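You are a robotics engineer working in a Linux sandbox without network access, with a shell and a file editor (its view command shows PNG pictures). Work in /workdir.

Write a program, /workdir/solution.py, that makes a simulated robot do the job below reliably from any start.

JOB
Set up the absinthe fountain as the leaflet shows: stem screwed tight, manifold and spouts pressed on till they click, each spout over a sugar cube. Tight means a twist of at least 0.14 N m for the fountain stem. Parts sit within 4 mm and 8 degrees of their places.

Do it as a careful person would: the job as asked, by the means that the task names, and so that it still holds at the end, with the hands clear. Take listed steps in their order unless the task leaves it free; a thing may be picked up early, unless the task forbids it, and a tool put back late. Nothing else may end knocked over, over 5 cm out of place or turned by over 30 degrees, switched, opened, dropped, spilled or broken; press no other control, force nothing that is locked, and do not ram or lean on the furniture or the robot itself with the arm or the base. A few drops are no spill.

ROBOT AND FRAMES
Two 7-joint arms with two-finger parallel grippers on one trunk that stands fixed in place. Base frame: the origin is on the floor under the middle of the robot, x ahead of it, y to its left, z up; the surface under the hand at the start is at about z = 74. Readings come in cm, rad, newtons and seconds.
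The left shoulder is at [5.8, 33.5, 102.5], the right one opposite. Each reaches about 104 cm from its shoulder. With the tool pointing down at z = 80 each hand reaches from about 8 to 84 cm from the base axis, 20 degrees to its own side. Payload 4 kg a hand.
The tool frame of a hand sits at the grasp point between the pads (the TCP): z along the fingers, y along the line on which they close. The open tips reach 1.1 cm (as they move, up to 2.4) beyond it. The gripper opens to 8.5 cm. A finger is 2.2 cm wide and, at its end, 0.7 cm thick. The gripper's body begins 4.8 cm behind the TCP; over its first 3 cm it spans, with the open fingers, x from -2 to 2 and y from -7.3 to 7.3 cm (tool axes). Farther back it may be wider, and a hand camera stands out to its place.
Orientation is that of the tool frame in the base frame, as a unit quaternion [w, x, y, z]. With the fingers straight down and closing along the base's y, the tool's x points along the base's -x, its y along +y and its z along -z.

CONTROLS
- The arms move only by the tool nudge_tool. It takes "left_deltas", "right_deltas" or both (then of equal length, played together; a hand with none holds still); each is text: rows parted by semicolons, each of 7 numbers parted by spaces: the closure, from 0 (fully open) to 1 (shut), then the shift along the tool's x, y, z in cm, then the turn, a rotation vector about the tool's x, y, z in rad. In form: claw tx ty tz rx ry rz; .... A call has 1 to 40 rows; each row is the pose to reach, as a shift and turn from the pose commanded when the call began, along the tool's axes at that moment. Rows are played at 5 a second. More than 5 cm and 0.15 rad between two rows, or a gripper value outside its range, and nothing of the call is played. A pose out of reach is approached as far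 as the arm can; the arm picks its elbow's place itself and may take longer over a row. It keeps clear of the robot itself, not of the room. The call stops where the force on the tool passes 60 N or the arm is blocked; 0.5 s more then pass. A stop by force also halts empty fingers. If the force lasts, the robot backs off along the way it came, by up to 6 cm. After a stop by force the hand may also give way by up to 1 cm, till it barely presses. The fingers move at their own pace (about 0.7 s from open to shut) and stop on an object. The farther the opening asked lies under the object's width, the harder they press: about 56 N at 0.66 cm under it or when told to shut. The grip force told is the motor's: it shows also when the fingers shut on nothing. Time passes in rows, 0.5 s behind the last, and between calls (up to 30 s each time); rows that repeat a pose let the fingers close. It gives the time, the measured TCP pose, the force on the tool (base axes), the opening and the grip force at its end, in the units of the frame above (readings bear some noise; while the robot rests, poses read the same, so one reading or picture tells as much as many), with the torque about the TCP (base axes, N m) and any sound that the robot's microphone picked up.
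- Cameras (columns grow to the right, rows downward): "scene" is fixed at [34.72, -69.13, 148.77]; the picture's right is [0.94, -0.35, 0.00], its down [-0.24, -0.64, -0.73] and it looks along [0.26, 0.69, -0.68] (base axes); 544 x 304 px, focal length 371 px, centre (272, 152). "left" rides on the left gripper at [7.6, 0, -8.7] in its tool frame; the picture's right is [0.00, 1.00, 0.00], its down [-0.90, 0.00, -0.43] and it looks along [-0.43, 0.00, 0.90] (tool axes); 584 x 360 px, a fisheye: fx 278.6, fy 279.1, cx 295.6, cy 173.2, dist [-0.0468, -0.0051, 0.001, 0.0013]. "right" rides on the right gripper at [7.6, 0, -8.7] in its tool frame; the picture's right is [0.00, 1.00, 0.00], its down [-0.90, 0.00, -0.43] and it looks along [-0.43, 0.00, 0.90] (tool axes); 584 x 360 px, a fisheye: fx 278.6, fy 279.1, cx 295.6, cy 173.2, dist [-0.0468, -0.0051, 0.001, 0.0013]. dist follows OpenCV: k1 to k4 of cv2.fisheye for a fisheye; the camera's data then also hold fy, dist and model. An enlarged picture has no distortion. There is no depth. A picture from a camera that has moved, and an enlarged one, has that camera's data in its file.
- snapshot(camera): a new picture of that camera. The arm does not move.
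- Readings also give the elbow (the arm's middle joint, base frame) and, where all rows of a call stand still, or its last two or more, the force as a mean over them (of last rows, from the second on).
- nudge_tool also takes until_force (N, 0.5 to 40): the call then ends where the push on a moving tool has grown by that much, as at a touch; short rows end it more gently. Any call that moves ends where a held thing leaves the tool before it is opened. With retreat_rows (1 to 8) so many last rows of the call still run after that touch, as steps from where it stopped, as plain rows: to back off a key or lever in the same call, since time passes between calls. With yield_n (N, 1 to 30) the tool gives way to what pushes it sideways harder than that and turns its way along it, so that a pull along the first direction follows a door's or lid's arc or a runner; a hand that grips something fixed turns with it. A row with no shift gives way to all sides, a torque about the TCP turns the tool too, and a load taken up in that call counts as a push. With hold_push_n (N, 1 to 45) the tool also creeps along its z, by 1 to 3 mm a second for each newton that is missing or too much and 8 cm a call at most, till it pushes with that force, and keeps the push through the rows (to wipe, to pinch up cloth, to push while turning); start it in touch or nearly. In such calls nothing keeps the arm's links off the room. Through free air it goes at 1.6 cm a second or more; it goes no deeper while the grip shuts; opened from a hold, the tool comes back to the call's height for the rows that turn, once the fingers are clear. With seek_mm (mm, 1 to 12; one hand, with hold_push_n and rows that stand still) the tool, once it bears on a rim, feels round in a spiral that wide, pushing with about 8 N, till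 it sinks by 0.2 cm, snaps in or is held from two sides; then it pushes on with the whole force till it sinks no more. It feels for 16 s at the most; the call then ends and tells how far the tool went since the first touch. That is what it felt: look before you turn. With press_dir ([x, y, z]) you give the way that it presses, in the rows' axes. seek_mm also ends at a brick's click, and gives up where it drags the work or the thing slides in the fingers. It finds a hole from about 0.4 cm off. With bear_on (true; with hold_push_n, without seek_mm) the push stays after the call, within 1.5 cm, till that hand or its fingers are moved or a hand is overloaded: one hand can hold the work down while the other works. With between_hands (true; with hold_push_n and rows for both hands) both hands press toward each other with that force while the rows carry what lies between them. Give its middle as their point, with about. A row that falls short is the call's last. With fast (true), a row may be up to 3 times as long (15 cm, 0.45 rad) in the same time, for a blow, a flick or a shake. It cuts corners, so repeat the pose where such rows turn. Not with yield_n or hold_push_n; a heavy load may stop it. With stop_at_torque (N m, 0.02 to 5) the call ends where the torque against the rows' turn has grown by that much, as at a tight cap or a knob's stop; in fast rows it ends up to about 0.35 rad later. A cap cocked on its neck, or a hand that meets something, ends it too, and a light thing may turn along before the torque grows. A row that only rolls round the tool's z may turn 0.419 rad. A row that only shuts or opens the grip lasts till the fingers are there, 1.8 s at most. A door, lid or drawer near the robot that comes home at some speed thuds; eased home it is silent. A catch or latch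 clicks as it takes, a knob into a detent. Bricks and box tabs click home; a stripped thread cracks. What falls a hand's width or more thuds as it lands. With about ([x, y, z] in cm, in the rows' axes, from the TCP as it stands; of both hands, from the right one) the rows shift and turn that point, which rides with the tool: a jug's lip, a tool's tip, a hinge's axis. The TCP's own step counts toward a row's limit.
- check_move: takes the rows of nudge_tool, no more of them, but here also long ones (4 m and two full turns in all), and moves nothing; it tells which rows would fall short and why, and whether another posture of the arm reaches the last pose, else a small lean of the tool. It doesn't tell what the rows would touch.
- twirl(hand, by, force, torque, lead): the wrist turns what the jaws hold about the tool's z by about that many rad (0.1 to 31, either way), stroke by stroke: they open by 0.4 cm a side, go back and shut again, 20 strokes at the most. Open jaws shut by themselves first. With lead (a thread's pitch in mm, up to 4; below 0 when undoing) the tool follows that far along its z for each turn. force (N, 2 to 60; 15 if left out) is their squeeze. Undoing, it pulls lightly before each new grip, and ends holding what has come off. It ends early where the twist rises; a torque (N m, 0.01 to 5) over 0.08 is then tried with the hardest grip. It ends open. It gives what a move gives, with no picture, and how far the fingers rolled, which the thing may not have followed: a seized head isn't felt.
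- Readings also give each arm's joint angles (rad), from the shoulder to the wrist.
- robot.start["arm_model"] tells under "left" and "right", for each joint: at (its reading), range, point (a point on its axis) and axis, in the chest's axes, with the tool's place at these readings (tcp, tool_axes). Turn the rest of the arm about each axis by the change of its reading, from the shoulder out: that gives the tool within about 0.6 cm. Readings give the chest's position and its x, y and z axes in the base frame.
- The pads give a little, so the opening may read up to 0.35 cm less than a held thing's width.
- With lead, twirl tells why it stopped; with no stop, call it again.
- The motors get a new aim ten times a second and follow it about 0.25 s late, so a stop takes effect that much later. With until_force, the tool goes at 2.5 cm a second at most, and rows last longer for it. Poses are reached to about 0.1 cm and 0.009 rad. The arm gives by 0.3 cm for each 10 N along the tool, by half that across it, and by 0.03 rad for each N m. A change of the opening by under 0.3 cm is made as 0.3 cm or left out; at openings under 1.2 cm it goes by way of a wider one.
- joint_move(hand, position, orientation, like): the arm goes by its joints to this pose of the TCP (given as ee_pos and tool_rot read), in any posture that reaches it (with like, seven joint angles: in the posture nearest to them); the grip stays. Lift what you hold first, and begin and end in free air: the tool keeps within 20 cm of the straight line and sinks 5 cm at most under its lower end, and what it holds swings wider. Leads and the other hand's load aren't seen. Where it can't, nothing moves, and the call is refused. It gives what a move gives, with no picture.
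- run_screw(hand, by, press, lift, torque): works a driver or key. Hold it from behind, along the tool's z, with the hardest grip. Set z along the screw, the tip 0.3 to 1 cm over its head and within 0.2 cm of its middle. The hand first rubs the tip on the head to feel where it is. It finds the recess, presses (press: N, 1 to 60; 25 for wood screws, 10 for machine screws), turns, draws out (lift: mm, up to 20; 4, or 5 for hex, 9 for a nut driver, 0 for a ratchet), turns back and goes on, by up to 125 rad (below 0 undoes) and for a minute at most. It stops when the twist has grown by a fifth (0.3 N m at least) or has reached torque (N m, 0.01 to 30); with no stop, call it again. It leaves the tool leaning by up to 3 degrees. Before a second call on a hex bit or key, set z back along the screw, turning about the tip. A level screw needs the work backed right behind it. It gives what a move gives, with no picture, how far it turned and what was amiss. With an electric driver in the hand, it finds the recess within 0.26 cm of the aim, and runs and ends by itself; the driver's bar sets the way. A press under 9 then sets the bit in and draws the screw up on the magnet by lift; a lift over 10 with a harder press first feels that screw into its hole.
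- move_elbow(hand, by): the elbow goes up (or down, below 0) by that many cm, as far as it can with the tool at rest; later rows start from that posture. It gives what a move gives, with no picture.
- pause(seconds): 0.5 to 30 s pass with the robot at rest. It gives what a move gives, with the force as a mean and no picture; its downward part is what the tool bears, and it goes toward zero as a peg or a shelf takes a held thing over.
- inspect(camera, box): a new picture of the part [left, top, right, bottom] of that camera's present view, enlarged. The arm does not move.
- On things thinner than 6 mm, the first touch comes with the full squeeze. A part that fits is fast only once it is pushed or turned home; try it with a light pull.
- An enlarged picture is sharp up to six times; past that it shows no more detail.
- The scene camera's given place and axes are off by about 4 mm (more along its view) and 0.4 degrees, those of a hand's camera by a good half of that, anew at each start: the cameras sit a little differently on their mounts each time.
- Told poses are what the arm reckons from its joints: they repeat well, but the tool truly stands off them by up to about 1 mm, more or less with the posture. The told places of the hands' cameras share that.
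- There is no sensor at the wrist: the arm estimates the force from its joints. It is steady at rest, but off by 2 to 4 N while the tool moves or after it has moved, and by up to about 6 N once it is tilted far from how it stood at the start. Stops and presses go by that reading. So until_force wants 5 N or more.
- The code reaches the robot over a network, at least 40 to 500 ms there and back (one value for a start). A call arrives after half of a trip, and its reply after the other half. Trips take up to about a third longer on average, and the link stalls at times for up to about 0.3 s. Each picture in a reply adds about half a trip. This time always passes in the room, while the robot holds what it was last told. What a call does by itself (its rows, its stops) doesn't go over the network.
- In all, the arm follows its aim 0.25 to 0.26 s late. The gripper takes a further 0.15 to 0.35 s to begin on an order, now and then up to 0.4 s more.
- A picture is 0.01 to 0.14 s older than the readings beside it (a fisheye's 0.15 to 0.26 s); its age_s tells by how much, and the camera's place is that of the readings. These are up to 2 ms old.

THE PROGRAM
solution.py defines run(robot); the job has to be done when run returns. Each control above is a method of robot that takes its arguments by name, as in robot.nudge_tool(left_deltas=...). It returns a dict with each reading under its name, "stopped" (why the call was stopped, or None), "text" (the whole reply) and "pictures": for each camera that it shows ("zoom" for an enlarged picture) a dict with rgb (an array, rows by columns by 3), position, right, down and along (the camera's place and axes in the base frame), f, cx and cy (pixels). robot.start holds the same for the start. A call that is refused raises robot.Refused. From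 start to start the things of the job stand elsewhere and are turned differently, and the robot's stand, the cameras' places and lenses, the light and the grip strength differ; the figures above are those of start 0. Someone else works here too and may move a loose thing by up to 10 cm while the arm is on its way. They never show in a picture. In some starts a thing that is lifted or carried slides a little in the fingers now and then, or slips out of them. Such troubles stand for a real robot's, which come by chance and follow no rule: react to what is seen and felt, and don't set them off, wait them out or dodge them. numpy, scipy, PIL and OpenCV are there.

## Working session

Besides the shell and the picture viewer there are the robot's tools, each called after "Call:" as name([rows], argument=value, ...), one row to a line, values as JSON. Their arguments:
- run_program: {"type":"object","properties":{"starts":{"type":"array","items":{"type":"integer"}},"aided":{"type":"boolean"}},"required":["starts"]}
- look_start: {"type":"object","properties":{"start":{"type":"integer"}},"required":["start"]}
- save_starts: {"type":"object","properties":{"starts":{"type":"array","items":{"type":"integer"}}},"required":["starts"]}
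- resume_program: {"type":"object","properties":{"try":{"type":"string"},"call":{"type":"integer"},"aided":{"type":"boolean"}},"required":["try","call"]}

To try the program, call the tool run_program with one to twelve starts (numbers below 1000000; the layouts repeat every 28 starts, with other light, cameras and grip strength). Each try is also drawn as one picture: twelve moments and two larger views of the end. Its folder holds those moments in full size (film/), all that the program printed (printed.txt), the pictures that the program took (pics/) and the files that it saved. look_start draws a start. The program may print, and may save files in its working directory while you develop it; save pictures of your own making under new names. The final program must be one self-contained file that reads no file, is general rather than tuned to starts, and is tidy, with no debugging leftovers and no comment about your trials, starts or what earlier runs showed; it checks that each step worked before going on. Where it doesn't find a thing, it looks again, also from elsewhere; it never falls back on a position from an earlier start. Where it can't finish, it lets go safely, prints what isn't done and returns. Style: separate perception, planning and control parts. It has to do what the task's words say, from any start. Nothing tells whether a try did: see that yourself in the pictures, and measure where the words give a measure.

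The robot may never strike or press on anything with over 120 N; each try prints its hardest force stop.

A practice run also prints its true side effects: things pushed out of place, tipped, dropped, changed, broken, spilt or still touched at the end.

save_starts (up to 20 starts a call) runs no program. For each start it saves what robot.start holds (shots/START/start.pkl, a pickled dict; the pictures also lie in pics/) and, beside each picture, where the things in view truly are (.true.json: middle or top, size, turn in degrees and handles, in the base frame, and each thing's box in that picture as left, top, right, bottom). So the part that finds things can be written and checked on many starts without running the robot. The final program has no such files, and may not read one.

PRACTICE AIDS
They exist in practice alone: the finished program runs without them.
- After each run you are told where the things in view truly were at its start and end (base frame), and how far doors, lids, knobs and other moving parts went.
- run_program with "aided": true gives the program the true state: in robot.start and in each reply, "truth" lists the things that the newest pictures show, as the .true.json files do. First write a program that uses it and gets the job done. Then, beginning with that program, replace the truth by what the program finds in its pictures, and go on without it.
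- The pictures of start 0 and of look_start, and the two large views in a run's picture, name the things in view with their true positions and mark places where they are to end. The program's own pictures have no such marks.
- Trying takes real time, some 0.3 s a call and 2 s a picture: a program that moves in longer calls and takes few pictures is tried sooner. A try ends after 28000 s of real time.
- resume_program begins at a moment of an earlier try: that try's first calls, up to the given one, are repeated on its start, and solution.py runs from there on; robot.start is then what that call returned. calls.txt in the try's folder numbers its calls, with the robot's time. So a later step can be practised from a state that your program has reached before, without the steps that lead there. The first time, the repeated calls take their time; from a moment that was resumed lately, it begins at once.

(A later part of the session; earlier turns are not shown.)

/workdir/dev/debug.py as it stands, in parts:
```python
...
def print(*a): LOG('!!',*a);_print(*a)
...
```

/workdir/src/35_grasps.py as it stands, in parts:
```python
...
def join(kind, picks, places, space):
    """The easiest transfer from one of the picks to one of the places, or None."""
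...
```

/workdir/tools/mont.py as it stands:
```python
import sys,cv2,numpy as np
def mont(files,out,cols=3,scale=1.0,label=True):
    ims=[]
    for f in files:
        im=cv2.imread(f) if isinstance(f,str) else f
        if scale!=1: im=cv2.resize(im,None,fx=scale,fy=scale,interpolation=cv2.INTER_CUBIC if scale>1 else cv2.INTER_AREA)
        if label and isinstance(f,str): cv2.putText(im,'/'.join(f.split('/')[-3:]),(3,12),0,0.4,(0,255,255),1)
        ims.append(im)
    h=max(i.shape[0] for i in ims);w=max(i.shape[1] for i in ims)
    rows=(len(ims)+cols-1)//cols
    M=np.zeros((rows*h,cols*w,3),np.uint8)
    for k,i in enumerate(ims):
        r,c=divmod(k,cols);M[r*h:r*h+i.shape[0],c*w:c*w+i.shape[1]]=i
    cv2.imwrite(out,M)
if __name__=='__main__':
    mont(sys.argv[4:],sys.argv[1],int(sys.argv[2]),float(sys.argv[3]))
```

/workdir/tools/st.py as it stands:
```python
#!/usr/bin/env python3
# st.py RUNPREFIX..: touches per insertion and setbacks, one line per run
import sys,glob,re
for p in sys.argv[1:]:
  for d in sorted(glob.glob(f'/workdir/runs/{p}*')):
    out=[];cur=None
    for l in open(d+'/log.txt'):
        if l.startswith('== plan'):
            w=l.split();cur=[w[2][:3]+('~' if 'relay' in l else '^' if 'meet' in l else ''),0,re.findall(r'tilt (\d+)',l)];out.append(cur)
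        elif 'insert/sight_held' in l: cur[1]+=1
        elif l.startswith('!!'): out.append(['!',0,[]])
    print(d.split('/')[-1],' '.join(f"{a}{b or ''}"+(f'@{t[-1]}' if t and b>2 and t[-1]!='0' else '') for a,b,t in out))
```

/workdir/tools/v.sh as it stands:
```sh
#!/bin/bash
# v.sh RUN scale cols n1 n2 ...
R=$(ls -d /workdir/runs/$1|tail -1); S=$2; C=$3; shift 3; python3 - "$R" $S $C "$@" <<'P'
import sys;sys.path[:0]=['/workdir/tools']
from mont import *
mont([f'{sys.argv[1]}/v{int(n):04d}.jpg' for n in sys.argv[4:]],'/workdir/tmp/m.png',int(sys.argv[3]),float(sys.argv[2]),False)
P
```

Call:
run_program(starts=[36,37,38,39,40,41], aided=true)

```text
start 36: the program ran to its end; ended at 1021 s after 489 calls; force stops 0; side effects: none; picture: runs/037_start36/film.png
truly, at the start (base frame, cm): fountain base middle [43.6, 13.1, 75.5], turned 15.0 degrees; absinthe glass middle [66.3, 23.8, 78.4], turned -168.0 degrees; sugar grille middle [65.6, 9.2, 74.8], turned -146.0 degrees; sugar cube middle [68.4, -15.2, 76.8], turned -80.0 degrees; absinthe glass middle [59.4, 40.3, 78.4], turned 69.0 degrees; sugar grille middle [43.4, 29.8, 74.8], turned 134.0 degrees; sugar cube middle [69.4, -18.9, 76.8], turned -66.0 degrees; drip spout middle [52.6, -36.2, 74.7], turned -55.0 degrees; drip spout middle [52.9, -24.5, 74.7], turned -21.0 degrees; rubber seal middle [54.6, -13.0, 75.5], turned -85.0 degrees; water globe middle [81.9, -29.4, 79.5], turned -152.0 degrees; fountain lid middle [40.8, -19.7, 76.0], turned 67.0 degrees; fountain stem middle [58.8, -1.3, 75.6], turned -151.0 degrees; manifold middle [41.8, -6.1, 76.5], turned 145.0 degrees; spout block middle [67.7, -17.4, 75.0], turned -73.0 degrees; fountain leaflet middle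 [85.6, 4.7, 87.3], turned -92.0 degrees
truly, at the end (base frame, cm): fountain base middle [43.6, 13.1, 75.5], turned 14.0 degrees; absinthe glass middle [53.1, 15.4, 79.6], turned -168.0 degrees; sugar grille middle [53.1, 15.5, 84.1], turned -146.0 degrees; sugar cube middle [53.1, 15.5, 84.8], turned -75.0 degrees; absinthe glass middle [34.1, 10.7, 79.6], turned 9.0 degrees; sugar grille middle [34.2, 10.7, 84.1], turned 89.0 degrees; sugar cube middle [34.1, 10.6, 84.8], turned -74.0 degrees; drip spout middle [37.3, 11.6, 90.0], turned -166.0 degrees; drip spout middle [49.9, 14.6, 90.0], turned 14.0 degrees; rubber seal middle [43.7, 13.1, 90.9], turned -72.0 degrees; water globe middle [43.7, 13.1, 96.1], turned -108.0 degrees; fountain lid middle [43.7, 13.1, 102.9], turned 96.0 degrees; fountain stem middle [43.6, 13.1, 82.0], turned -92.0 degrees; manifold middle [43.6, 13.1, 89.3], turned -167.0 degrees
Setback: the right fingers did not close on the spout.

start 37: the program ran to its end; ended at 1752 s after 836 calls; force stops 0; side effects: none; picture: runs/037_start37/film.png
truly, at the start (base frame, cm): fountain base middle [59.9, 5.6, 75.5], turned -84.0 degrees; absinthe glass middle [56.6, 30.1, 78.4], turned 139.0 degrees; sugar grille middle [65.3, 39.7, 74.8], turned 153.0 degrees; sugar cube middle [74.2, -10.4, 76.8], turned -102.0 degrees; absinthe glass middle [56.1, 56.4, 78.4], turned 120.0 degrees; sugar grille middle [78.3, 47.1, 74.8], turned -73.0 degrees; sugar cube middle [73.9, -14.2, 76.8], turned -88.0 degrees; drip spout middle [56.8, -34.7, 74.7], turned 94.0 degrees; drip spout middle [68.7, -36.2, 74.7], turned 30.0 degrees; rubber seal middle [39.9, -27.9, 75.5], turned -138.0 degrees; water globe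 middle [35.5, -7.3, 79.5], turned 129.0 degrees; fountain lid middle [44.8, 10.7, 76.0], turned -77.0 degrees; fountain stem middle [71.1, 29.9, 75.6], turned -2.0 degrees; manifold middle [46.8, 20.7, 76.5], turned -7.0 degrees; spout block middle [72.8, -12.2, 75.0], turned -95.0 degrees
truly, at the end (base frame, cm): fountain base middle [59.9, 5.5, 75.5], turned -84.0 degrees; absinthe glass middle [58.9, 15.3, 79.6], turned 115.0 degrees; sugar grille middle [59.0, 15.4, 84.1], turned 129.0 degrees; sugar cube middle [59.0, 15.5, 84.8], turned -84.0 degrees; absinthe glass middle [60.8, -4.2, 79.6], turned 51.0 degrees; sugar grille middle [60.8, -4.2, 84.1], turned -112.0 degrees; sugar cube middle [60.9, -4.2, 84.8], turned -83.0 degrees; drip spout middle [60.5, -0.9, 90.0], turned -85.0 degrees; drip spout middle [59.2, 12.0, 90.0], turned 96.0 degrees; rubber seal middle [59.9, 5.5, 90.9], turned -42.0 degrees; water globe middle [59.9, 5.5, 96.1], turned 165.0 degrees; fountain lid middle [59.9, 5.5, 102.9], turned -71.0 degrees; fountain stem middle [59.9, 5.5, 82.0], turned 113.0 degrees; manifold middle [59.9, 5.5, 89.3], turned -85.0 degrees
Setback: the seal does not go into its place.
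Setback: the seal does not go into its place.

start 38: the program ran to its end; ended at 1305 s after 600 calls; force stops 0; side effects: none; picture: runs/037_start38/film.png
truly, at the start (base frame, cm): fountain base middle [54.4, 24.6, 75.5], turned -8.0 degrees; absinthe glass middle [52.0, 37.8, 78.4], turned -141.0 degrees; sugar grille middle [65.9, 47.6, 74.8], turned 96.0 degrees; sugar cube middle [69.9, -13.0, 76.8], turned -99.0 degrees; absinthe glass middle [57.3, 52.5, 78.4], turned 66.0 degrees; sugar grille middle [75.8, 35.7, 74.8], turned -70.0 degrees; sugar cube middle [69.8, -16.8, 76.8], turned -85.0 degrees; drip spout middle [78.8, -7.2, 74.7], turned 126.0 degrees; drip spout middle [37.9, -27.3, 74.7], turned -7.0 degrees; rubber seal middle [59.1, -34.2, 75.5], turned -149.0 degrees; water globe middle [76.3, -35.0, 79.5], turned -120.0 degrees; fountain lid middle [57.7, -16.4, 76.0], turned -120.0 degrees; fountain stem middle [71.9, 6.8, 75.6], turned -160.0 degrees; manifold middle [53.9, 7.1, 76.5], turned -62.0 degrees; spout block middle [68.6, -14.9, 75.0], turned -92.0 degrees
truly, at the end (base frame, cm): fountain base middle [54.4, 24.6, 75.5], turned -10.0 degrees; absinthe glass middle [44.7, 26.2, 79.6], turned -149.0 degrees; sugar grille middle [44.7, 26.2, 84.1], turned 72.0 degrees; sugar cube middle [44.8, 26.3, 84.8], turned -8.0 degrees; absinthe glass middle [64.1, 23.1, 79.6], turned 44.0 degrees; sugar grille middle [64.1, 23.1, 84.1], turned -80.0 degrees; sugar cube middle [64.2, 23.1, 84.8], turned -9.0 degrees; drip spout middle [48.0, 25.7, 90.0], turned 169.0 degrees; drip spout middle [60.8, 23.7, 90.0], turned -10.0 degrees; rubber seal middle [54.4, 24.6, 90.9], turned -112.0 degrees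; water globe middle [54.5, 24.6, 96.1], turned -70.0 degrees; fountain lid middle [54.5, 24.6, 102.9], turned -91.0 degrees; fountain stem middle [54.4, 24.6, 82.0], turned -96.0 degrees; manifold middle [54.4, 24.6, 89.3], turned -8.0 degrees
Setback: the spout slipped out of the left hand.
Setback: the spout slipped out of the right hand.
Setback: the spout slipped out of the left hand.

start 39: the program ran to its end; ended at 1227 s after 632 calls; force stops 0; side effects: none; picture: runs/037_start39/film.png
truly, at the start (base frame, cm): fountain base middle [60.0, 5.0, 75.5], turned -90.0 degrees; absinthe glass middle [69.7, 15.4, 78.4], turned -5.0 degrees; sugar grille middle [46.0, 26.4, 74.8], turned 109.0 degrees; sugar cube middle [69.3, -17.8, 76.8], turned -76.0 degrees; absinthe glass middle [64.5, 55.6, 78.4], turned 16.0 degrees; sugar grille middle [49.3, 7.2, 74.8], turned -173.0 degrees; sugar cube middle [70.6, -21.4, 76.8], turned -62.0 degrees; drip spout middle [78.8, 2.3, 74.7], turned -118.0 degrees; drip spout middle [78.4, -8.4, 74.7], turned -90.0 degrees; rubber seal middle [54.1, -41.1, 75.5], turned 15.0 degrees; water globe middle [69.5, -43.2, 79.5], turned 129.0 degrees; fountain lid middle [47.4, -1.7, 76.0], turned 55.0 degrees; fountain stem middle [71.8, 35.4, 75.6], turned -18.0 degrees; manifold middle [69.7, 0.6, 76.5], turned -83.0 degrees; spout block middle [68.8, -20.0, 75.0], turned -69.0 degrees
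truly, at the end (base frame, cm): fountain base middle [60.0, 5.0, 75.5], turned -90.0 degrees; absinthe glass middle [60.0, 14.9, 79.6], turned -6.0 degrees; sugar grille middle [60.0, -4.7, 84.1], turned 95.0 degrees; sugar cube middle [60.0, 15.0, 84.8], turned -89.0 degrees; absinthe glass middle [59.9, -4.7, 79.6], turned -30.0 degrees; sugar grille middle [60.0, 14.9, 84.1], turned -143.0 degrees; sugar cube middle [60.0, -5.0, 84.8], turned -90.0 degrees; drip spout middle [59.9, 11.5, 90.0], turned 90.0 degrees; drip spout middle [60.0, -1.5, 90.0], turned -89.0 degrees; rubber seal middle [60.0, 5.0, 90.9], turned -17.0 degrees; water globe middle [60.0, 5.0, 96.1], turned 174.0 degrees; fountain lid middle [60.1, 5.0, 102.9], turned 70.0 degrees; fountain stem middle [60.0, 5.0, 82.0], turned 106.0 degrees; manifold middle [60.0, 5.0, 89.3], turned -89.0 degrees

start 40: the program ran to its end; ended at 1071 s after 466 calls; force stops 0; side effects: none; picture: runs/037_start40/film.png
truly, at the start (base frame, cm): fountain base middle [54.8, 2.6, 75.5], turned -90.0 degrees; absinthe glass middle [51.2, 23.5, 78.4], turned -73.0 degrees; sugar grille middle [68.4, 2.3, 74.8], turned -106.0 degrees; sugar cube middle [70.9, -11.6, 76.8], turned -89.0 degrees; absinthe glass middle [66.3, 25.3, 78.4], turned -69.0 degrees; sugar grille middle [47.0, 38.5, 74.8], turned 179.0 degrees; sugar cube middle [71.5, -15.4, 76.8], turned -75.0 degrees; drip spout middle [62.8, 12.5, 74.7], turned 89.0 degrees; drip spout middle [47.3, -19.5, 74.7], turned 75.0 degrees; rubber seal middle [49.7, -34.6, 75.5], turned 74.0 degrees; water globe middle [78.4, -34.8, 79.5], turned -92.0 degrees; fountain lid middle [55.7, -25.9, 76.0], turned -80.0 degrees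; fountain stem middle [60.6, 43.1, 75.6], turned -116.0 degrees; manifold middle [35.9, -7.3, 76.5], turned -113.0 degrees; spout block middle [70.0, -13.7, 75.0], turned -82.0 degrees
truly, at the end (base frame, cm): fountain base middle [54.8, 2.6, 75.5], turned -90.0 degrees; absinthe glass middle [54.9, 12.3, 79.6], turned -88.0 degrees; sugar grille middle [55.0, 12.3, 84.1], turned -90.0 degrees; sugar cube middle [55.0, 12.3, 84.8], turned -89.0 degrees; absinthe glass middle [54.8, -7.3, 79.6], turned -114.0 degrees; sugar grille middle [54.8, -7.3, 84.1], turned 120.0 degrees; sugar cube middle [54.9, -7.2, 84.8], turned -89.0 degrees; drip spout middle [54.8, 9.1, 90.0], turned 89.0 degrees; drip spout middle [54.8, -3.9, 90.0], turned -90.0 degrees; rubber seal middle [54.8, 2.6, 90.9], turned 57.0 degrees; water globe middle [54.9, 2.6, 96.1], turned -32.0 degrees; fountain lid middle [54.9, 2.6, 102.9], turned -63.0 degrees; fountain stem middle [54.8, 2.6, 82.0], turned 96.0 degrees; manifold middle [54.8, 2.6, 89.3], turned -90.0 degrees

start 41: the program ran to its end; ended at 1069 s after 511 calls; force stops 0; side effects: none; picture: runs/037_start41/film.png
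truly, at the start (base frame, cm): fountain base middle [61.0, 10.2, 75.5], turned 168.0 degrees; absinthe glass middle [64.2, 34.6, 78.4], turned -26.0 degrees; sugar grille middle [42.7, 24.5, 74.8], turned 47.0 degrees; sugar cube middle [67.2, -6.1, 76.8], turned -99.0 degrees; absinthe glass middle [71.8, 50.4, 78.4], turned 43.0 degrees; sugar grille middle [53.2, 35.3, 74.8], turned -117.0 degrees; sugar cube middle [67.1, -9.9, 76.8], turned -85.0 degrees; drip spout middle [39.9, -13.3, 74.7], turned 161.0 degrees; drip spout middle [79.5, -13.4, 74.7], turned -156.0 degrees; rubber seal middle [45.9, -26.5, 75.5], turned -72.0 degrees; water globe middle [72.6, -27.1, 79.5], turned -63.0 degrees; fountain lid middle [46.8, -2.2, 76.0], turned -178.0 degrees; fountain stem middle [61.9, 24.0, 75.6], turned -11.0 degrees; manifold middle [37.9, 10.2, 76.5], turned -133.0 degrees; spout block middle [65.9, -8.0, 75.0], turned -92.0 degrees; fountain leaflet middle [87.9, 15.0, 87.3], turned -90.0 degrees
truly, at the end (base frame, cm): fountain base middle [61.0, 10.3, 75.5], turned 168.0 degrees; absinthe glass middle [51.4, 12.2, 79.6], turned -54.0 degrees; sugar grille middle [51.4, 12.1, 84.1], turned 35.0 degrees; sugar cube middle [51.5, 12.1, 84.8], turned -12.0 degrees; absinthe glass middle [70.6, 8.3, 79.6], turned 1.0 degrees; sugar grille middle [70.6, 8.3, 84.1], turned -128.0 degrees; sugar cube middle [70.6, 8.3, 84.8], turned -102.0 degrees; drip spout middle [54.6, 11.6, 90.0], turned 168.0 degrees; drip spout middle [67.4, 9.0, 90.0], turned -12.0 degrees; rubber seal middle [61.0, 10.3, 90.9], turned 36.0 degrees; water globe middle [61.0, 10.3, 96.1], turned -29.0 degrees; fountain lid middle [61.1, 10.3, 102.9], turned -160.0 degrees;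 fountain stem middle [61.0, 10.3, 82.0], turned -104.0 degrees; manifold middle [61.0, 10.3, 89.3], turned 169.0 degrees; violet bottle middle [59.0, -67.5, 81.0], turned -60.0 degrees
```

```bash
cd /workdir; python3 tools/st.py 037 | cut -c1-260; cat tools/cl.py | head -30; grep -h "== real" runs/037_*/log.txt
```

```text
037_start36 ste^1 gla1 gla1 gri1 gri1 cub1 cub1 man1 spo^5 spo^ ! spo^3@10 sea2 glo1 lid1
037_start37 ste^1 gla1 gla1 gri1 gri1 cub1 cub1 man1 spo^1 spo^2 sea40 ! sea40 ! sea3 glo1 lid1
037_start38 ste^1 gla1 gla1 gri1 gri1 cub1 cub1 man1 spo~ ! spo^ ! spo^10@10 spo^ ! spo^10@10 sea1 glo2 lid1
037_start39 ste^1 gla1 gla1 gri1 gri1 cub1 cub1 man1 spo^1 spo^39 sea8 glo1 lid1
037_start40 ste^1 gla1 gla1 gri1 gri1 cub1 cub1 man1 spo^1 spo^1 sea2 glo1 lid1
037_start41 ste^1 gla1 gla1 gri1 gri1 cub1 cub1 man1 spo^9@10 spo^2 sea1 glo6@15 lid1
#!/usr/bin/env python3
# cl.py RUN kind [maxlines] [regex]: compact log of the steps of one kind
import sys,re,glob
run,kind=sys.argv[1:3];mx=int(sys.argv[3]) if len(sys.argv)>3 else 40;rx=sys.argv[4] if len(sys.argv)>4 else '.'
on=False;n=0
for l in open(glob.glob(f'/workdir/runs/{run}')[-1]+'/log.txt'):
    l=l.rstrip()
    if l.startswith('== plan'): on=l.split()[2]==kind or kind=='all';n=0
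    if not on: continue
    m=re.match(r'#(\d+)\s+(\w+)/(\w+) (\w+) s=(\S+) \(was (.*?)\) moved (\S+ \S+ \S+) (\S+)deg c=(\S+ \S+ \S+) tilt=(\S+) yaw=(\S+)(?: \| TRUE d=(\S+ \S+ \S+) tilt=(\S+) yaw=(\S+) z=\[(\S+),)?',l)
    if m:
        g=m.groups();o=f"{g[0]} {g[1][:6]}/{g[2][6:10]} {g[3][:4]} {g[4]}({g[5]}) mv {g[6]} {g[7]} t{g[9]}"+(f" |d {g[11]} t{g[12]} z{g[14]}" if g[11] else '')
        o=o.replace('0.','.')
    else:
        m=re.match(r'#(\d+) \S+ (\w) (\w+) (.*?) ?p=(\S+ \S+ \S+) F=(\S+ \S+ \S+) g=(\S+) ?(.*)',l)
        if m:
            g=m.groups();ex=re.sub(r'stopped in row \d+ \(\w+ hand\): ','',g[7])[:70]
            if not(ex or 'until_force=6' in g[3] or 'until_force=8' in g[3] or abs(float(g[5].split()[2]))>6 or rx=='ALL'): continue
            o=f"{g[0]} {g[1]} {g[3].replace('until_force=','uf')[:8]} p {g[4]} F {g[5]} g{g[6]} {ex}"
        else: o=l[:150]
    if rx!='ALL' and not re.search(rx,o): continue
    n+=1
    if n<=mx: print(o)
== real 1189 calls 489
== real 2066 calls 836
== real 1427 calls 600
== real 1425 calls 632
== real 1185 calls 466
== real 1215 calls 511
```

```bash
cd /workdir && grep " cube s=" runs/037_start39/log.txt | cut -c1-230
```

```text
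#191    sight_loose/sight cube s=0.69 (was 0.34) moved -0.33 -0.14 0.00 2.2deg c=69.42 -17.97 76.80 tilt=0.0 yaw=-166.5 | TRUE d=0.12 -0.17 0.00 tilt=0 yaw=-76.0 z=[76.0, 77.6]
#194    pick/sight_between_fingers cube s=0.60 (was 0.54) moved -0.01 0.02 0.00 0.2deg c=69.42 -17.95 76.80 tilt=0.0 yaw=-166.3 | TRUE d=0.12 -0.15 0.00 tilt=0 yaw=-76.0 z=[76.0, 77.6]
#196    pick/sight_between_fingers cube s=0.44 (was 0.28) moved 0.04 -0.19 0.00 0.6deg c=69.46 -18.14 76.80 tilt=0.0 yaw=-166.9 | TRUE d=0.16 -0.14 0.00 tilt=0 yaw=-77.0 z=[76.0, 77.6]
#202    insert/sight_held cube s=0.35 (was 0.14 0.23/0.35) moved 0.01 0.04 -0.04 3.8deg c=60.07 14.84 90.82 tilt=3.7 yaw=179.0 | TRUE d=0.07 -0.16 -0.08 tilt=0 yaw=-90.0 z=[90.0, 91.7]
#207    look_over/sightings cube s=0.73 (was 0.55 0.73) moved -0.04 0.01 0.00 0.6deg c=60.08 14.79 84.85 tilt=0.0 yaw=90.4 | TRUE d=0.08 -0.21 0.05 tilt=0 yaw=-89.0 z=[84.0, 85.6]
#210    sight_loose/sight cube s=0.65 (was 0.30) moved -0.03 -0.19 0.00 1.3deg c=70.79 -21.61 76.80 tilt=0.0 yaw=-152.6 | TRUE d=0.19 -0.21 0.00 tilt=0 yaw=-62.0 z=[76.0, 77.6]
#213    pick/sight_between_fingers cube s=0.64 (was 0.35) moved 0.01 0.08 0.00 0.9deg c=70.79 -21.53 76.80 tilt=0.0 yaw=-151.7 | TRUE d=0.19 -0.13 0.00 tilt=0 yaw=-62.0 z=[76.0, 77.6]
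#215    pick/sight_between_fingers cube s=0.34 (was 0.17) moved -0.07 0.02 0.00 1.0deg c=70.72 -21.51 76.80 tilt=0.0 yaw=-152.7 | TRUE d=0.02 0.09 0.00 tilt=0 yaw=-63.0 z=[76.0, 77.6]
#221    insert/sight_held cube s=0.41 (was 0.18 0.25/0.41) moved 0.19 -0.02 0.14 3.2deg c=60.41 -4.91 91.05 tilt=3.5 yaw=179.6 | TRUE d=0.21 0.09 0.15 tilt=0 yaw=-90.0 z=[90.1, 91.7]
#226    look_over/sightings cube s=0.77 (was 0.45 0.77) moved -0.00 -0.26 0.00 0.5deg c=60.11 -5.15 84.85 tilt=0.0 yaw=90.3 | TRUE d=0.11 -0.15 0.05 tilt=0 yaw=-90.0 z=[84.0, 85.6]
#622    look_over/sightings cube s=0.58 (was 0.23 0.58) moved -0.05 0.01 0.00 1.0deg c=59.93 14.99 84.85 tilt=0.0 yaw=91.3 | TRUE d=-0.07 -0.01 0.05 tilt=0 yaw=-89.0 z=[84.0, 85.6]
#625    look_over/sightings cube s=0.54 (was 0.30 0.54) moved -0.00 -0.25 0.00 0.7deg c=60.10 -5.10 84.85 tilt=0.0 yaw=89.6 | TRUE d=0.10 -0.10 0.05 tilt=0 yaw=-90.0 z=[84.0, 85.6]
```

```bash
cd /workdir && tools/v.sh 037_start39 0.6 5 210 213 215 221 226 191 194 196 202 207; python3 tools/cl.py 037_start39 spout 200 "sight|insert|==" | tail -62 | awk 'NR<22 || NR%4==0' | cut -c1-170
```

```text
== plan spout 78.8 2.8 74.8 R1.7 w2.53 tilt 30 meet L1.9 w1.4 tilt 0 final 60.1 8.3 89.5
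263 sight_/ spou .69(.26) mv .10 -.58 .00 .6 t9.0 |d .05 -.17 .05 t90 z73.9
289 sight_/ mani .83(.52) mv -.23 .17 .00 1.2 t.0 |d -.11 .10 .05 t0 z86.8
291 insert/held spou .71(.40 .71/.73) mv -.13 -.02 .00 .1 t.2 |d -.09 .13 .05 t1 z93.9
== plan spout 78.7 -8.5 74.8 R3.2 w2.53 tilt 30 meet L1.8 w1.4 tilt 0 final 59.8 1.7 89.5
306 sight_/ spou .68(.40) mv -.25 .03 .00 .3 t9.0 |d .05 -.18 .05 t90 z73.9
332 sight_/ mani .67(.60) mv .04 -.07 .00 6.4 t.0 |d -.06 .02 .05 t0 z86.8
334 insert/held spou .69(.59 .69/.71) mv .01 .07 .00 .0 t.3 |d -.03 -.02 -.11 t1 z94.0
338 insert/held spou .71(.63 .71/.73) mv .03 .04 .00 .0 t.3 |d -.04 .05 -.07 t1 z9.1
342 insert/held spou .71(.60 .71/.72) mv .03 -.00 .00 .3 t.2 |d -.05 -.02 -.09 t1 z9.1
346 insert/held spou .71(.65 .71/.72) mv .01 .05 .00 .3 t.2 |d -.06 .02 -.14 t1 z9.1
350 insert/held spou .71(.69 .71/.72) mv .00 .03 -.00 .3 t.3 |d -.07 .02 -.08 t1 z9.1
354 insert/held spou .71(.61 .71/.72) mv .02 .04 .00 .3 t.2 |d -.01 -.01 -.13 t1 z9.2
358 insert/held spou .71(.59 .71/.73) mv .02 .05 .00 .3 t.3 |d -.09 .03 -.13 t1 z9.1
362 insert/held spou .70(.70 .70/.72) mv -.00 .00 .00 .2 t.6 |d -.06 .03 -.14 t1 z9.1
366 insert/held spou .71(.64 .71/.72) mv .02 .02 .00 .3 t.2 |d -.01 .07 -.08 t1 z9.2
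370 insert/held spou .70(.59 .70/.72) mv .03 .04 .00 .3 t.2 |d -.02 .09 -.11 t1 z9.1
374 insert/held spou .70(.62 .70/.71) mv .03 .02 .00 .3 t.3 |d -.03 .00 -.08 t1 z9.1
378 insert/held spou .70(.67 .70/.71) mv .01 .02 .00 .3 t.2 |d -.01 .05 -.10 t1 z9.1
382 insert/held spou .71(.64 .71/.72) mv .01 .05 .00 .3 t.2 |d -.02 .04 -.11 t1 z9.1
386 insert/held spou .70(.67 .70/.71) mv -.00 .02 .00 .3 t.3 |d -.07 .08 -.11 t1 z9.1
398 insert/held spou .70(.63 .70/.71) mv .02 .00 .00 .3 t.1 |d -.00 -.02 -.15 t1 z9.2
414 insert/held spou .71(.64 .71/.72) mv .01 -.00 .00 .4 t.3 |d -.07 .01 -.13 t1 z9.1
430 insert/held spou .70(.57 .70/.72) mv .03 .05 .00 .4 t.3 |d -.07 .03 -.18 t1 z9.2
446 insert/held spou .70(.66 .70/.71) mv .01 .01 .00 .2 t.2 |d -.05 -.01 -.09 t1 z9.1
462 insert/held spou .70(.63 .70/.71) mv .02 -.00 .00 .4 t.2 |d -.00 .04 -.15 t1 z9.2
478 insert/held spou .70(.67 .70/.70) mv -.01 -.01 -.00 .2 t.2 |d -.00 .08 -.07 t1 z9.1
```

View /workdir/tmp/m.png

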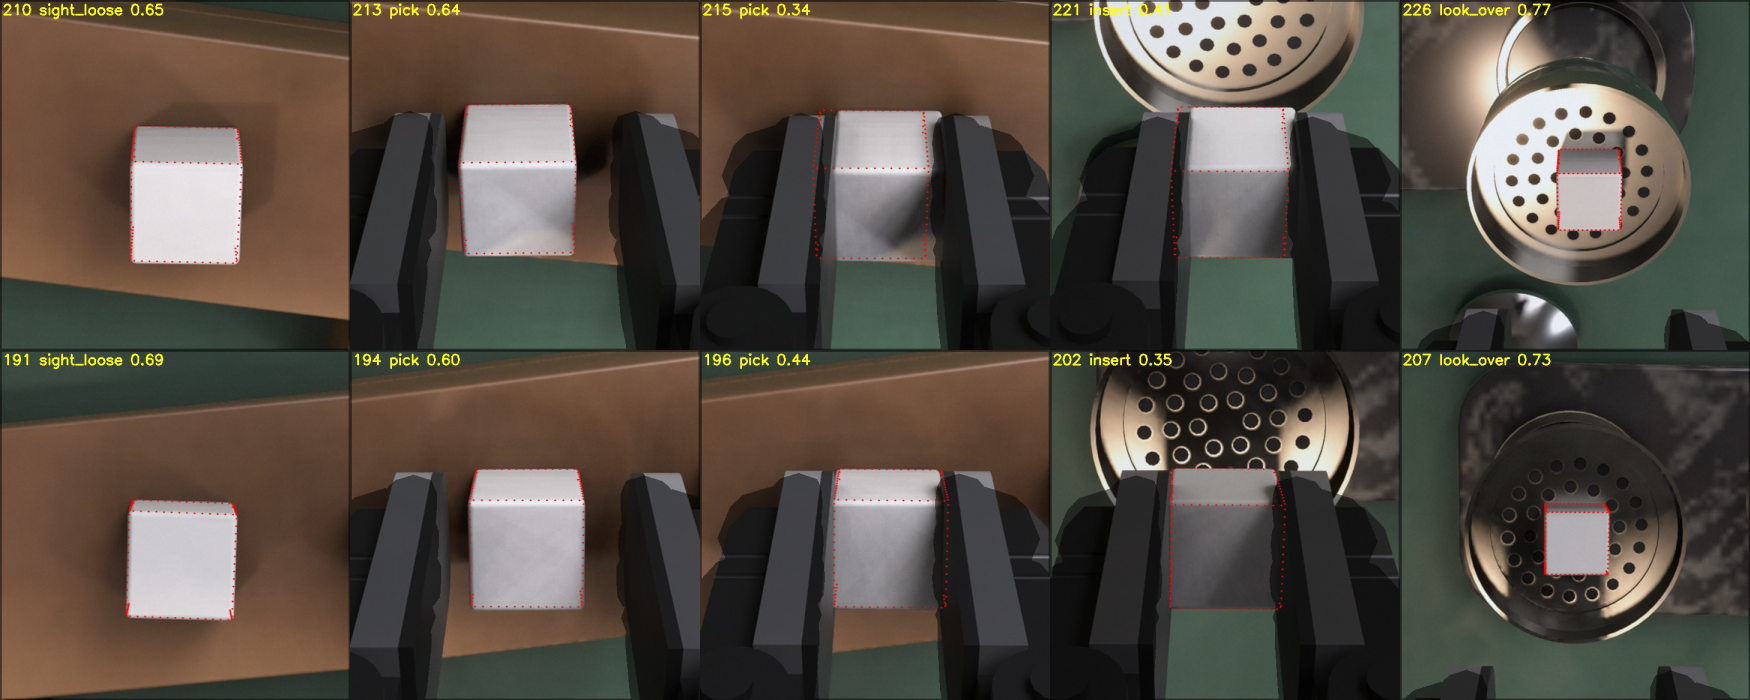

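```bash
cd /workdir && python3 tools/cl.py 037_start37 seal 400 "sight|==|!!|insert" | awk '/==|!!|sight_/{print;k=0;next}{k++; if(k<3||k%12==0)print}' | cut -c1-150; grep -h "sight_support/sight manifold" runs/03[237]_*/log.txt | awk '{print $1,$4,$6,$8,$9,$10,$11,$16,$19,$20,$21,$23}' | column -t | head -70
```

```text
== plan seal 39.9 -28.2 75.5 L0.1 w1.1 tilt 0 > L1.8 w1.1 tilt 0 final 59.8 5.5 89.4
359 sight_/ seal .85(.37) mv .06 .40 .00 .0 t.0 |d .01 .11 .00 t0 z74.0
368 sight_/ mani .58(.40) mv .05 .14 .00 .3 t.0 |d -.01 .19 .05 t0 z86.8
370 insert/held seal .82(.55 .73/.82) mv .02 .04 -.09 .4 t.7 |d -.01 .06 -.04 t0 z95.4
374 insert/held seal .77(.71 .77/.79) mv -.00 .01 -.00 .0 t.4 |d -.06 .08 -.08 t1 z92.5
414 insert/held seal .81(.53 .73/.81) mv .03 -.06 -.10 .2 t.3 |d -.07 .12 -.08 t0 z92.4
462 insert/held seal .80(.53 .80/.80) mv .09 -.00 .00 .0 t.2 |d -.03 .13 -.09 t1 z92.4
510 insert/held seal .78(.51 .78/.80) mv .10 -.01 .00 .0 t.0 |d -.01 .07 -.06 t1 z92.5
!! Setback: the seal does not go into its place.
== plan seal 44.0 0.0 75.5 R0.0 w1.1 tilt 0 > R2.6 w1.1 tilt 0 final 59.9 5.7 89.4
543 sight_/ seal .84(.39) mv .01 .22 .00 .0 t.0 |d -.19 -.28 .00 t0 z74.0
552 sight_/ mani .52(.33) mv -.15 -.40 .00 .1 t.0 |d -.16 -.22 .05 t0 z86.8
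554 insert/held seal .78(.43 .72/.78) mv .08 -.15 -.03 .9 t.9 |d -.14 -.20 -.14 t1 z95.4
558 insert/held seal .77(.74 .77/.78) mv -.01 -.01 .00 .0 t.3 |d -.19 -.21 -.12 t1 z92.5
598 insert/held seal .77(.61 .77/.77) mv -.03 .03 .00 .0 t.2 |d -.12 -.14 -.07 t0 z92.5
646 insert/held seal .77(.54 .74/.77) mv -.03 -.04 -.06 .3 t.3 |d -.21 -.24 -.08 t0 z92.5
694 insert/held seal .75(.55 .75/.77) mv -.00 -.06 .00 .0 t.0 |d -.12 -.27 -.08 t0 z92.5
!! Setback: the seal does not go into its place.
== plan seal 44.0 -0.0 75.5 L0.5 w1.1 tilt 0 > L2.2 w1.1 tilt 0 final 59.7 5.3 89.4
727 sight_/ seal .85(.34) mv .06 .46 .00 .0 t.0 |d .06 .06 .00 t0 z74.0
736 sight_/ mani .56(.42) mv .14 .33 .00 .3 t.0 |d -.02 .11 .05 t0 z86.8
738 insert/held seal .83(.60 .80/.83) mv -.07 .04 -.05 .4 t.6 |d -.08 .08 -.06 t0 z95.4
742 insert/held seal .81(.65 .81/.81) mv .03 .02 .00 .0 t.3 |d -.09 .08 -.10 t0 z92.5bash: column: command not found
```

```bash
cd /workdir && grep  "sight_support/sight manifold" runs/03[237]_*/log.txt | sed 's/runs.//; s/.log.txt//; s/sight_support.sight manifold//; s/c=[^t]*tilt=0.0//; s/TRUE//; s/z=.*//; s/tilt=0//' | cut -c1-120; tools/v.sh 037_start37 0.75 4 368 552 736 370; cp tmp/m.png tmp/m1.png; tools/v.sh 037_start39 0.75 4 289 332 334 291; python3 -c "
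import cv2,numpy as np;cv2.imwrite('/workdir/tmp/m.png',np.vstack([cv2.imread('/workdir/tmp/m1.png'),cv2.imread('/workdir/tmp/m.png')]))"
```

```text
032_start0:#356     s=0.72 (was 0.63) moved 0.00 -0.06 0.00 0.5deg  yaw=91.8 |  d=-0.09 -0.06 0.05  yaw=92.0 
032_start0:#402     s=0.67 (was 0.66) moved 0.01 0.02 0.00 0.6deg  yaw=92.5 |  d=-0.08 -0.04 0.05  yaw=92.0 
032_start0:#429     s=0.56 (was 0.42) moved 0.19 0.08 0.00 0.6deg  yaw=91.8 |  d=0.11 0.04 0.05  yaw=92.0 
032_start3:#293     s=0.75 (was 0.61) moved -0.05 0.04 0.00 0.0deg  yaw=-0.9 |  d=-0.23 0.05 0.05  yaw=179.0 
032_start3:#339     s=0.82 (was 0.65) moved 0.02 -0.05 0.00 0.1deg  yaw=-1.0 |  d=-0.21 -0.00 0.05  yaw=179.0 
032_start3:#386     s=0.62 (was 0.59) moved -0.00 0.03 0.00 0.0deg  yaw=-1.0 |  d=-0.21 0.03 0.05  yaw=179.0 
032_start32:#331     s=0.74 (was 0.69) moved -0.01 0.02 0.00 0.7deg  yaw=138.9 |  d=0.11 -0.07 0.05  yaw=-41.0 
032_start32:#377     s=0.67 (was 0.62) moved -0.03 -0.00 0.00 3.4deg  yaw=142.2 |  d=0.08 -0.07 0.05  yaw=-41.0 
032_start32:#419     s=0.61 (was 0.40) moved -0.12 0.24 0.00 3.1deg  yaw=139.1 |  d=-0.04 0.17 0.05  yaw=-41.0 
032_start7:#366     s=0.70 (was 0.63) moved 0.02 -0.04 0.00 0.4deg  yaw=1.2 |  d=0.05 -0.06 0.05  yaw=1.0 
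032_start7:#424     s=0.64 (was 0.49) moved -0.03 0.05 0.00 1.0deg  yaw=0.2 |  d=0.02 -0.01 0.05  yaw=1.0 
032_start7:#451     s=0.57 (was 0.55) moved -0.06 0.01 0.00 0.8deg  yaw=1.1 |  d=-0.05 0.00 0.05  yaw=1.0 
033_start29:#316     s=0.77 (was 0.39) moved 0.28 0.06 0.00 0.6deg  yaw=104.4 |  d=0.06 0.04 0.05  yaw=-76.0 
033_start29:#365     s=0.80 (was 0.48) moved -0.10 0.03 0.00 4.2deg  yaw=100.2 |  d=-0.04 0.07 0.05  yaw=-76.0 
033_start29:#443     s=0.75 (was 0.58) moved 0.10 -0.03 0.00 2.2deg  yaw=102.3 |  d=0.06 0.03 0.05  yaw=-76.0 
033_start29:#470     s=0.57 (was 0.54) moved -0.01 -0.00 0.00 1.1deg  yaw=103.4 |  d=0.06 0.03 0.05  yaw=-76.0 
033_start3:#294     s=0.75 (was 0.70) moved 0.02 -0.01 0.00 0.8deg  yaw=-0.6 |  d=-0.20 0.06 0.05  yaw=179.0 
033_start3:#354     s=0.62 (was 0.49) moved -0.09 -0.01 0.00 0.9deg  yaw=-1.5 |  d=-0.29 0.04 0.05  yaw=179.0 
033_start3:#405     s=0.59 (was 0.52) moved 0.06 -0.02 0.00 0.3deg  yaw=-1.8 |  d=-0.23 0.03 0.05  yaw=179.0 
033_start30:#285     s=0.83 (was 0.79) moved -0.02 0.01 0.00 0.1deg  yaw=5.1 |  d=0.04 0.04 0.05  yaw=6.0 
033_start30:#344     s=0.71 (was 0.41) moved 0.19 -0.18 0.00 5.4deg  yaw=10.5 |  d=0.24 -0.14 0.05  yaw=6.0 
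033_start30:#412     s=0.62 (was 0.41) moved -0.20 0.17 0.00 4.3deg  yaw=6.3 |  d=0.04 0.03 0.05  yaw=6.0 
033_start33:#291     s=0.78 (was 0.74) moved 0.02 0.02 0.00 1.4deg  yaw=83.8 |  d=-0.03 0.08 0.05  yaw=83.0 
033_start33:#345     s=0.75 (was 0.68) moved 0.01 -0.04 0.00 1.1deg  yaw=82.7 |  d=-0.02 0.04 0.05  yaw=83.0 
033_start33:#374     s=0.63 (was 0.37) moved 0.14 -0.10 0.00 0.9deg  yaw=83.6 |  d=0.12 -0.06 0.05  yaw=83.0 
033_start33:#560     s=0.68 (was 0.39) moved -0.16 0.09 0.00 0.8deg  yaw=82.8 |  d=-0.04 0.03 0.05  yaw=83.0 
033_start34:#293     s=0.75 (was 0.54) moved 0.08 -0.00 0.00 0.8deg  yaw=1.2 |  d=0.04 0.14 0.05  yaw=2.0 
033_start34:#355     s=0.68 (was 0.56) moved -0.07 -0.02 0.00 0.9deg  yaw=2.1 |  d=-0.03 0.13 0.05  yaw=1.0 
033_start34:#411     s=0.58 (was 0.55) moved -0.02 0.01 0.00 0.8deg  yaw=1.3 |  d=-0.05 0.14 0.05  yaw=1.0 
033_start34:#464     s=0.58 (was 0.38) moved 0.12 -0.11 0.00 0.1deg  yaw=1.4 |  d=0.07 0.03 0.05  yaw=1.0 
037_start36:#282     s=0.78 (was 0.74) moved 0.04 -0.01 0.00 0.8deg  yaw=13.1 |  d=0.03 -0.03 0.05  yaw=-167.0 
037_start36:#360     s=0.73 (was 0.48) moved -0.17 0.05 0.00 0.0deg  yaw=13.1 |  d=-0.14 0.02 0.05  yaw=-167.0 
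037_start36:#391     s=0.60 (was 0.44) moved 0.14 -0.03 0.00 0.3deg  yaw=12.8 |  d=0.00 -0.01 0.05  yaw=-167.0 
037_start37:#295     s=0.69 (was 0.66) moved 0.01 0.02 0.00 0.2deg  yaw=95.9 |  d=-0.05 0.11 0.05  yaw=-85.0 
037_start37:#338     s=0.66 (was 0.60) moved -0.00 -0.06 0.00 0.5deg  yaw=95.5 |  d=-0.05 0.05 0.05  yaw=-85.0 
037_start37:#368     s=0.58 (was 0.40) moved 0.05 0.14 0.00 0.3deg  yaw=95.8 |  d=-0.01 0.19 0.05  yaw=-85.0 
037_start37:#552     s=0.52 (was 0.33) moved -0.15 -0.40 0.00 0.1deg  yaw=95.9 |  d=-0.16 -0.22 0.05  yaw=-85.0 
037_start37:#736     s=0.56 (was 0.42) moved 0.14 0.33 0.00 0.3deg  yaw=95.6 |  d=-0.02 0.11 0.05  yaw=-85.0 
037_start38:#326     s=0.75 (was 0.70) moved -0.01 0.02 0.00 1.6deg  yaw=172.0 |  d=0.04 -0.01 0.05  yaw=-7.0 
037_start38:#443     s=0.75 (was 0.67) moved 0.04 0.03 0.00 0.4deg  yaw=172.4 |  d=0.07 0.01 0.05  yaw=-7.0 
037_start38:#502     s=0.62 (was 0.37) moved -0.10 0.16 0.00 0.1deg  yaw=172.5 |  d=-0.03 0.18 0.05  yaw=-8.0 
037_start39:#289     s=0.83 (was 0.52) moved -0.23 0.17 0.00 1.2deg  yaw=89.1 |  d=-0.11 0.10 0.05  yaw=-89.0 
037_start39:#332     s=0.67 (was 0.60) moved 0.04 -0.07 0.00 6.4deg  yaw=95.4 |  d=-0.06 0.02 0.05  yaw=-89.0 
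037_start39:#512     s=0.56 (was 0.39) moved 0.19 -0.12 0.00 4.5deg  yaw=91.0 |  d=0.13 -0.10 0.05  yaw=-89.0 
037_start40:#288     s=0.68 (was 0.40) moved 0.19 -0.14 0.00 0.5deg  yaw=90.2 |  d=0.12 -0.05 0.05  yaw=-90.0 
037_start40:#336     s=0.64 (was 0.52) moved -0.03 0.03 0.00 0.9deg  yaw=91.1 |  d=0.09 -0.02 0.05  yaw=-90.0 
037_start40:#361     s=0.58 (was 0.53) moved 0.03 -0.06 0.00 0.6deg  yaw=90.6 |  d=0.13 -0.08 0.05  yaw=-90.0 
037_start41:#289     s=0.65 (was 0.43) moved -0.21 0.16 0.00 0.8deg  yaw=169.3 |  d=-0.09 -0.01 0.05  yaw=169.0 
037_start41:#368     s=0.67 (was 0.45) moved 0.20 -0.11 0.00 0.3deg  yaw=169.0 |  d=0.11 -0.12 0.05  yaw=169.0 
037_start41:#398     s=0.61 (was 0.58) moved -0.03 0.03 0.00 1.1deg  yaw=167.9 |  d=0.08 -0.09 0.05  yaw=169.0 
```

View /workdir/tmp/m.png

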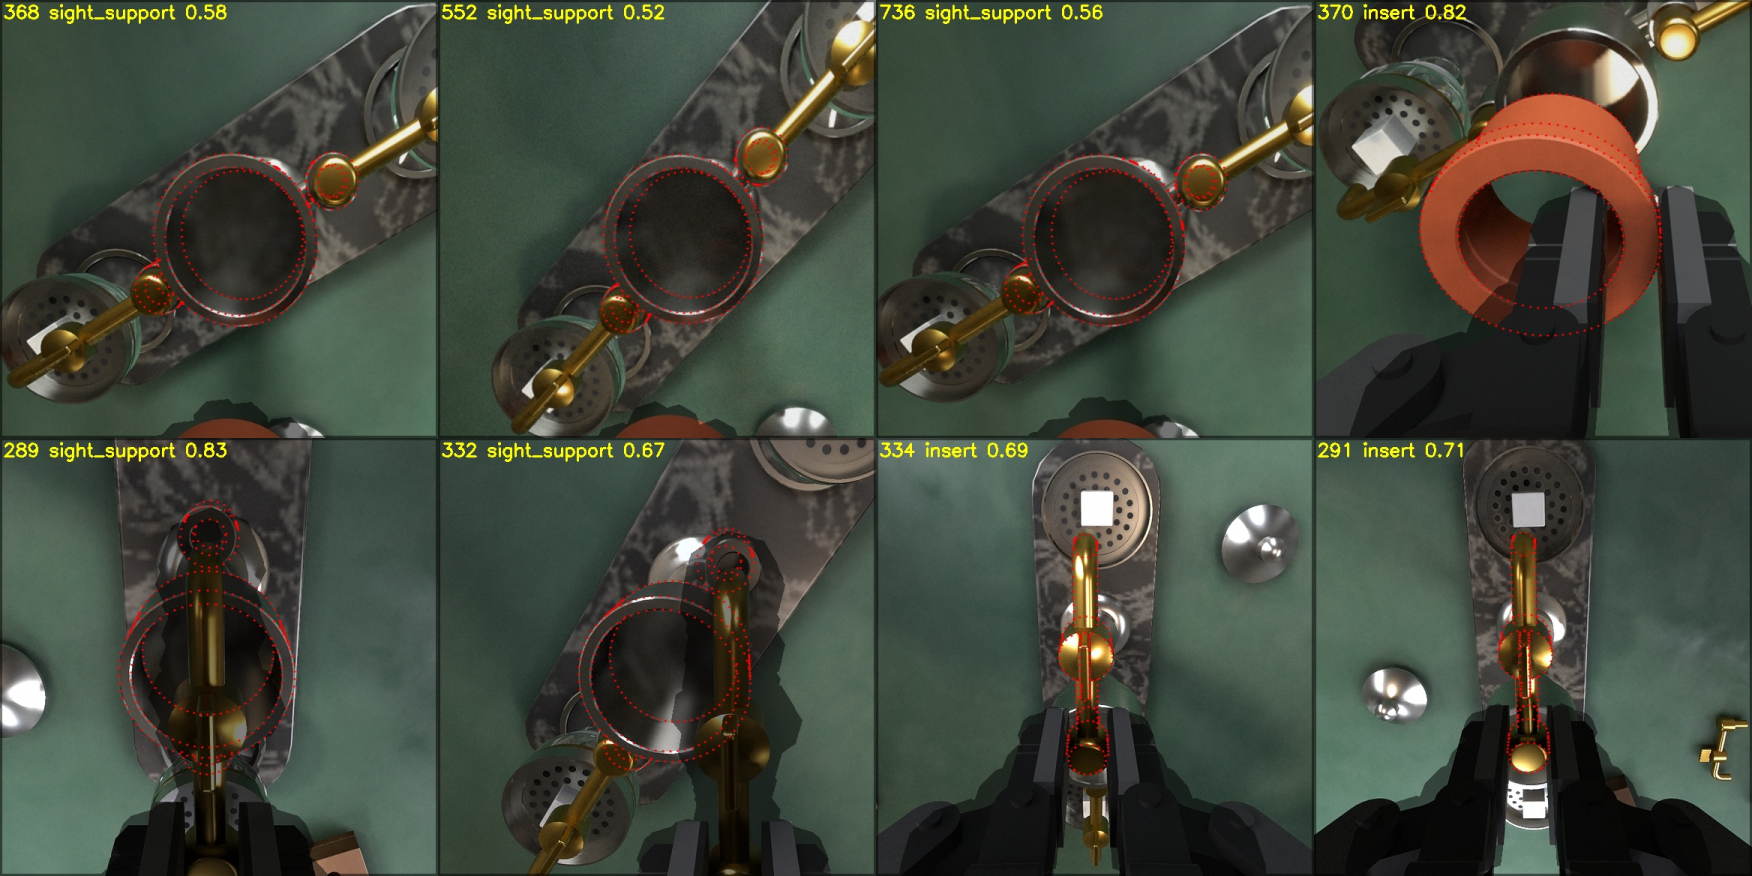

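```bash
cd /workdir && awk '/== plan seal/{on=1} /== plan globe/{on=0} on' runs/037_start37/log.txt > tmp/seal37.txt; python3 - <<'E'
import re
o=[];last=None
for l in open('/workdir/tmp/seal37.txt'):
    if l.startswith(('==','!!')): print(' '.join(o));o=[];print(l[:100].strip());continue
    m=re.search(r'nudge (\S*) p=(\S+) (\S+) (\S+) F=(\S+) (\S+) (\S+)',l)
    if m and (m[1]=='until_force=6'): o.append(f"\n{l.split()[0]}" * (len(o)%6==0)+f"({float(m[2])*100%100:.0f},{float(m[3])*100%100:.0f}|{m[4][1:]},{float(m[7]):.0f})")
    elif m and float(m[7])>9: o.append(f"[P{float(m[7]):.0f} z{m[4][1:]}]")
print(' '.join(o))
E
grep -A9 "^#738 " tmp/seal37.txt | cut -c1-130 | head -12
```

```text
== plan seal 39.9 -28.2 75.5 L0.1 w1.1 tilt 0 > L1.8 w1.1 tilt 0 final 59.8 5.5 89.4

#372(9,2|6.54,2) (13,3|6.54,-0) (13,6|6.52,-0) (14,6|6.57,0) (8,98|6.52,1) (19,0|6.55,0) 
#396(10,12|6.57,0) (16,79|6.54,-0) (23,91|6.52,0) (4,99|6.53,-0) (16,77|6.55,-0) (16,97|6.52,-0) 
#420(6,84|6.55,-0) (28,91|6.55,0) (96,97|6.57,-1) (20,76|6.53,0) (21,97|6.54,-0) (95,95|6.56,-1) 
#444(21,88|6.54,-0) (7,24|6.55,-1) (99,83|6.57,0) (43,4|6.61,-0) (10,6|6.55,0) (21,86|6.53,-0) 
#468(26,13|6.57,0) (5,95|6.36,-0) (38,95|6.56,0) (13,23|6.56,-0) (17,77|6.55,-0) (32,13|6.55,-0) 
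#492(0,2|6.56,-1) (35,88|6.59,-0) (16,16|6.55,-1) (10,89|6.53,-0) (36,98|6.54,-0) (4,18|6.56,-1) 
#516(16,76|6.56,-1) (37,15|6.58,-0) (0,3|6.58,-0) (36,89|6.56,2)
!! Setback: the seal does not go into its place.

#537(53,18|8.73,1)
== plan seal 44.0 0.0 75.5 R0.0 w1.1 tilt 0 > R2.6 w1.1 tilt 0 final 59.9 5.7 89.4

#556(71,6|6.46,5) (71,99|6.44,5) (77,93|6.47,4) (79,7|6.47,4) (62,99|6.48,5) (83,2|6.46,3) 
#580(64,19|6.32,4) (63,87|6.48,4) (86,8|6.46,4) (59,2|6.49,3) (65,92|6.49,3) (80,16|6.48,4) 
#604(56,96|6.49,5) (82,1|6.47,2) (62,10|6.30,3) (65,87|6.48,5) (78,8|6.44,2) (62,4|6.49,4) 
#628(74,85|6.48,4) (70,19|6.50,4) (56,90|6.50,4) (83,2|6.51,3) (55,12|6.49,3) (75,85|6.48,5) 
#652(74,17|6.46,3) (59,95|6.48,6) (85,96|6.47,3) (63,19|6.50,4) (52,80|6.49,4) (90,8|6.46,4) 
#676(48,7|6.50,4) (76,83|6.49,5) (77,17|6.45,5) (48,90|6.50,4) (91,95|6.48,4) (57,14|6.49,2) 
#700(65,81|6.49,2) (78,18|6.50,3) (56,2|6.47,3) (86,88|6.50,4)
!! Setback: the seal does not go into its place.

#721(42,97|8.71,4)
== plan seal 44.0 -0.0 75.5 L0.5 w1.1 tilt 0 > L2.2 w1.1 tilt 0 final 59.7 5.3 89.4

#740(17,88|6.44,-0) (23,88|6.47,1) (14,83|6.22,0) (18,84|6.12,1) [P11 z5.86] [P13 z5.61] [P16 z5.54] [P14 z5.19] [P15 z4.98] [P15 z4.64] [P14 z4.35] [P15 z4.18] [P18 z4.08] [P19 z4.08] [P21 z4.08] (86,50|5.03,1) [P10 z4.84] [P15 z4.83] [P20 z4.82] [P25 z4.82] [P28 z4.81] [P32 z4.81] [P34 z4.81] [P32 z4.81]
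#738    insert/sight_held seal s=0.83 (was 0.60 0.80/0.83) moved -0.07 0.04 -0.05 0.4deg c=59.82 5.68 96.84 tilt=0.6 yaw=155.9 | T
#739 1541.8 l nudge until_force=9 p=59.19 3.86 97.18 F=-1.5 0.9 -0.4 g=1.08/24.5 
#740 1544.6 l nudge until_force=6 p=59.17 3.88 96.44 F=-1.4 1.0 -0.4 g=1.08/24.3 stopped in row 9 (left hand): UNTIL
#741 1545.7 l nudge  p=59.21 3.94 97.14 F=-1.3 1.2 -2.6 g=1.08/24.5 
#742    insert/sight_held seal s=0.81 (was 0.65 0.81/0.81) moved 0.03 0.02 0.00 0.0deg c=59.91 5.68 93.90 tilt=0.3 yaw=155.5 | TRU
#743 1547.6 l nudge until_force=9 p=59.22 3.92 97.12 F=-1.2 1.1 -2.6 g=1.08/24.5 
#744 1550.1 l nudge until_force=6 p=59.23 3.88 96.47 F=-1.2 1.1 0.8 g=1.08/24.9 stopped in row 8 (left hand): UNTIL
#745 1551.2 l nudge  p=59.14 3.99 97.15 F=-0.3 1.8 -2.7 g=1.08/24.4 
#746    insert/sight_held seal s=0.80 (was 0.80 0.80/0.81) moved -0.00 0.00 -0.00 0.0deg c=59.82 5.71 93.91 tilt=0.3 yaw=155.9 | T
#747 1553.1 l nudge until_force=9 p=59.12 3.81 97.14 F=-0.3 2.1 -1.8 g=1.08/24.5 
```

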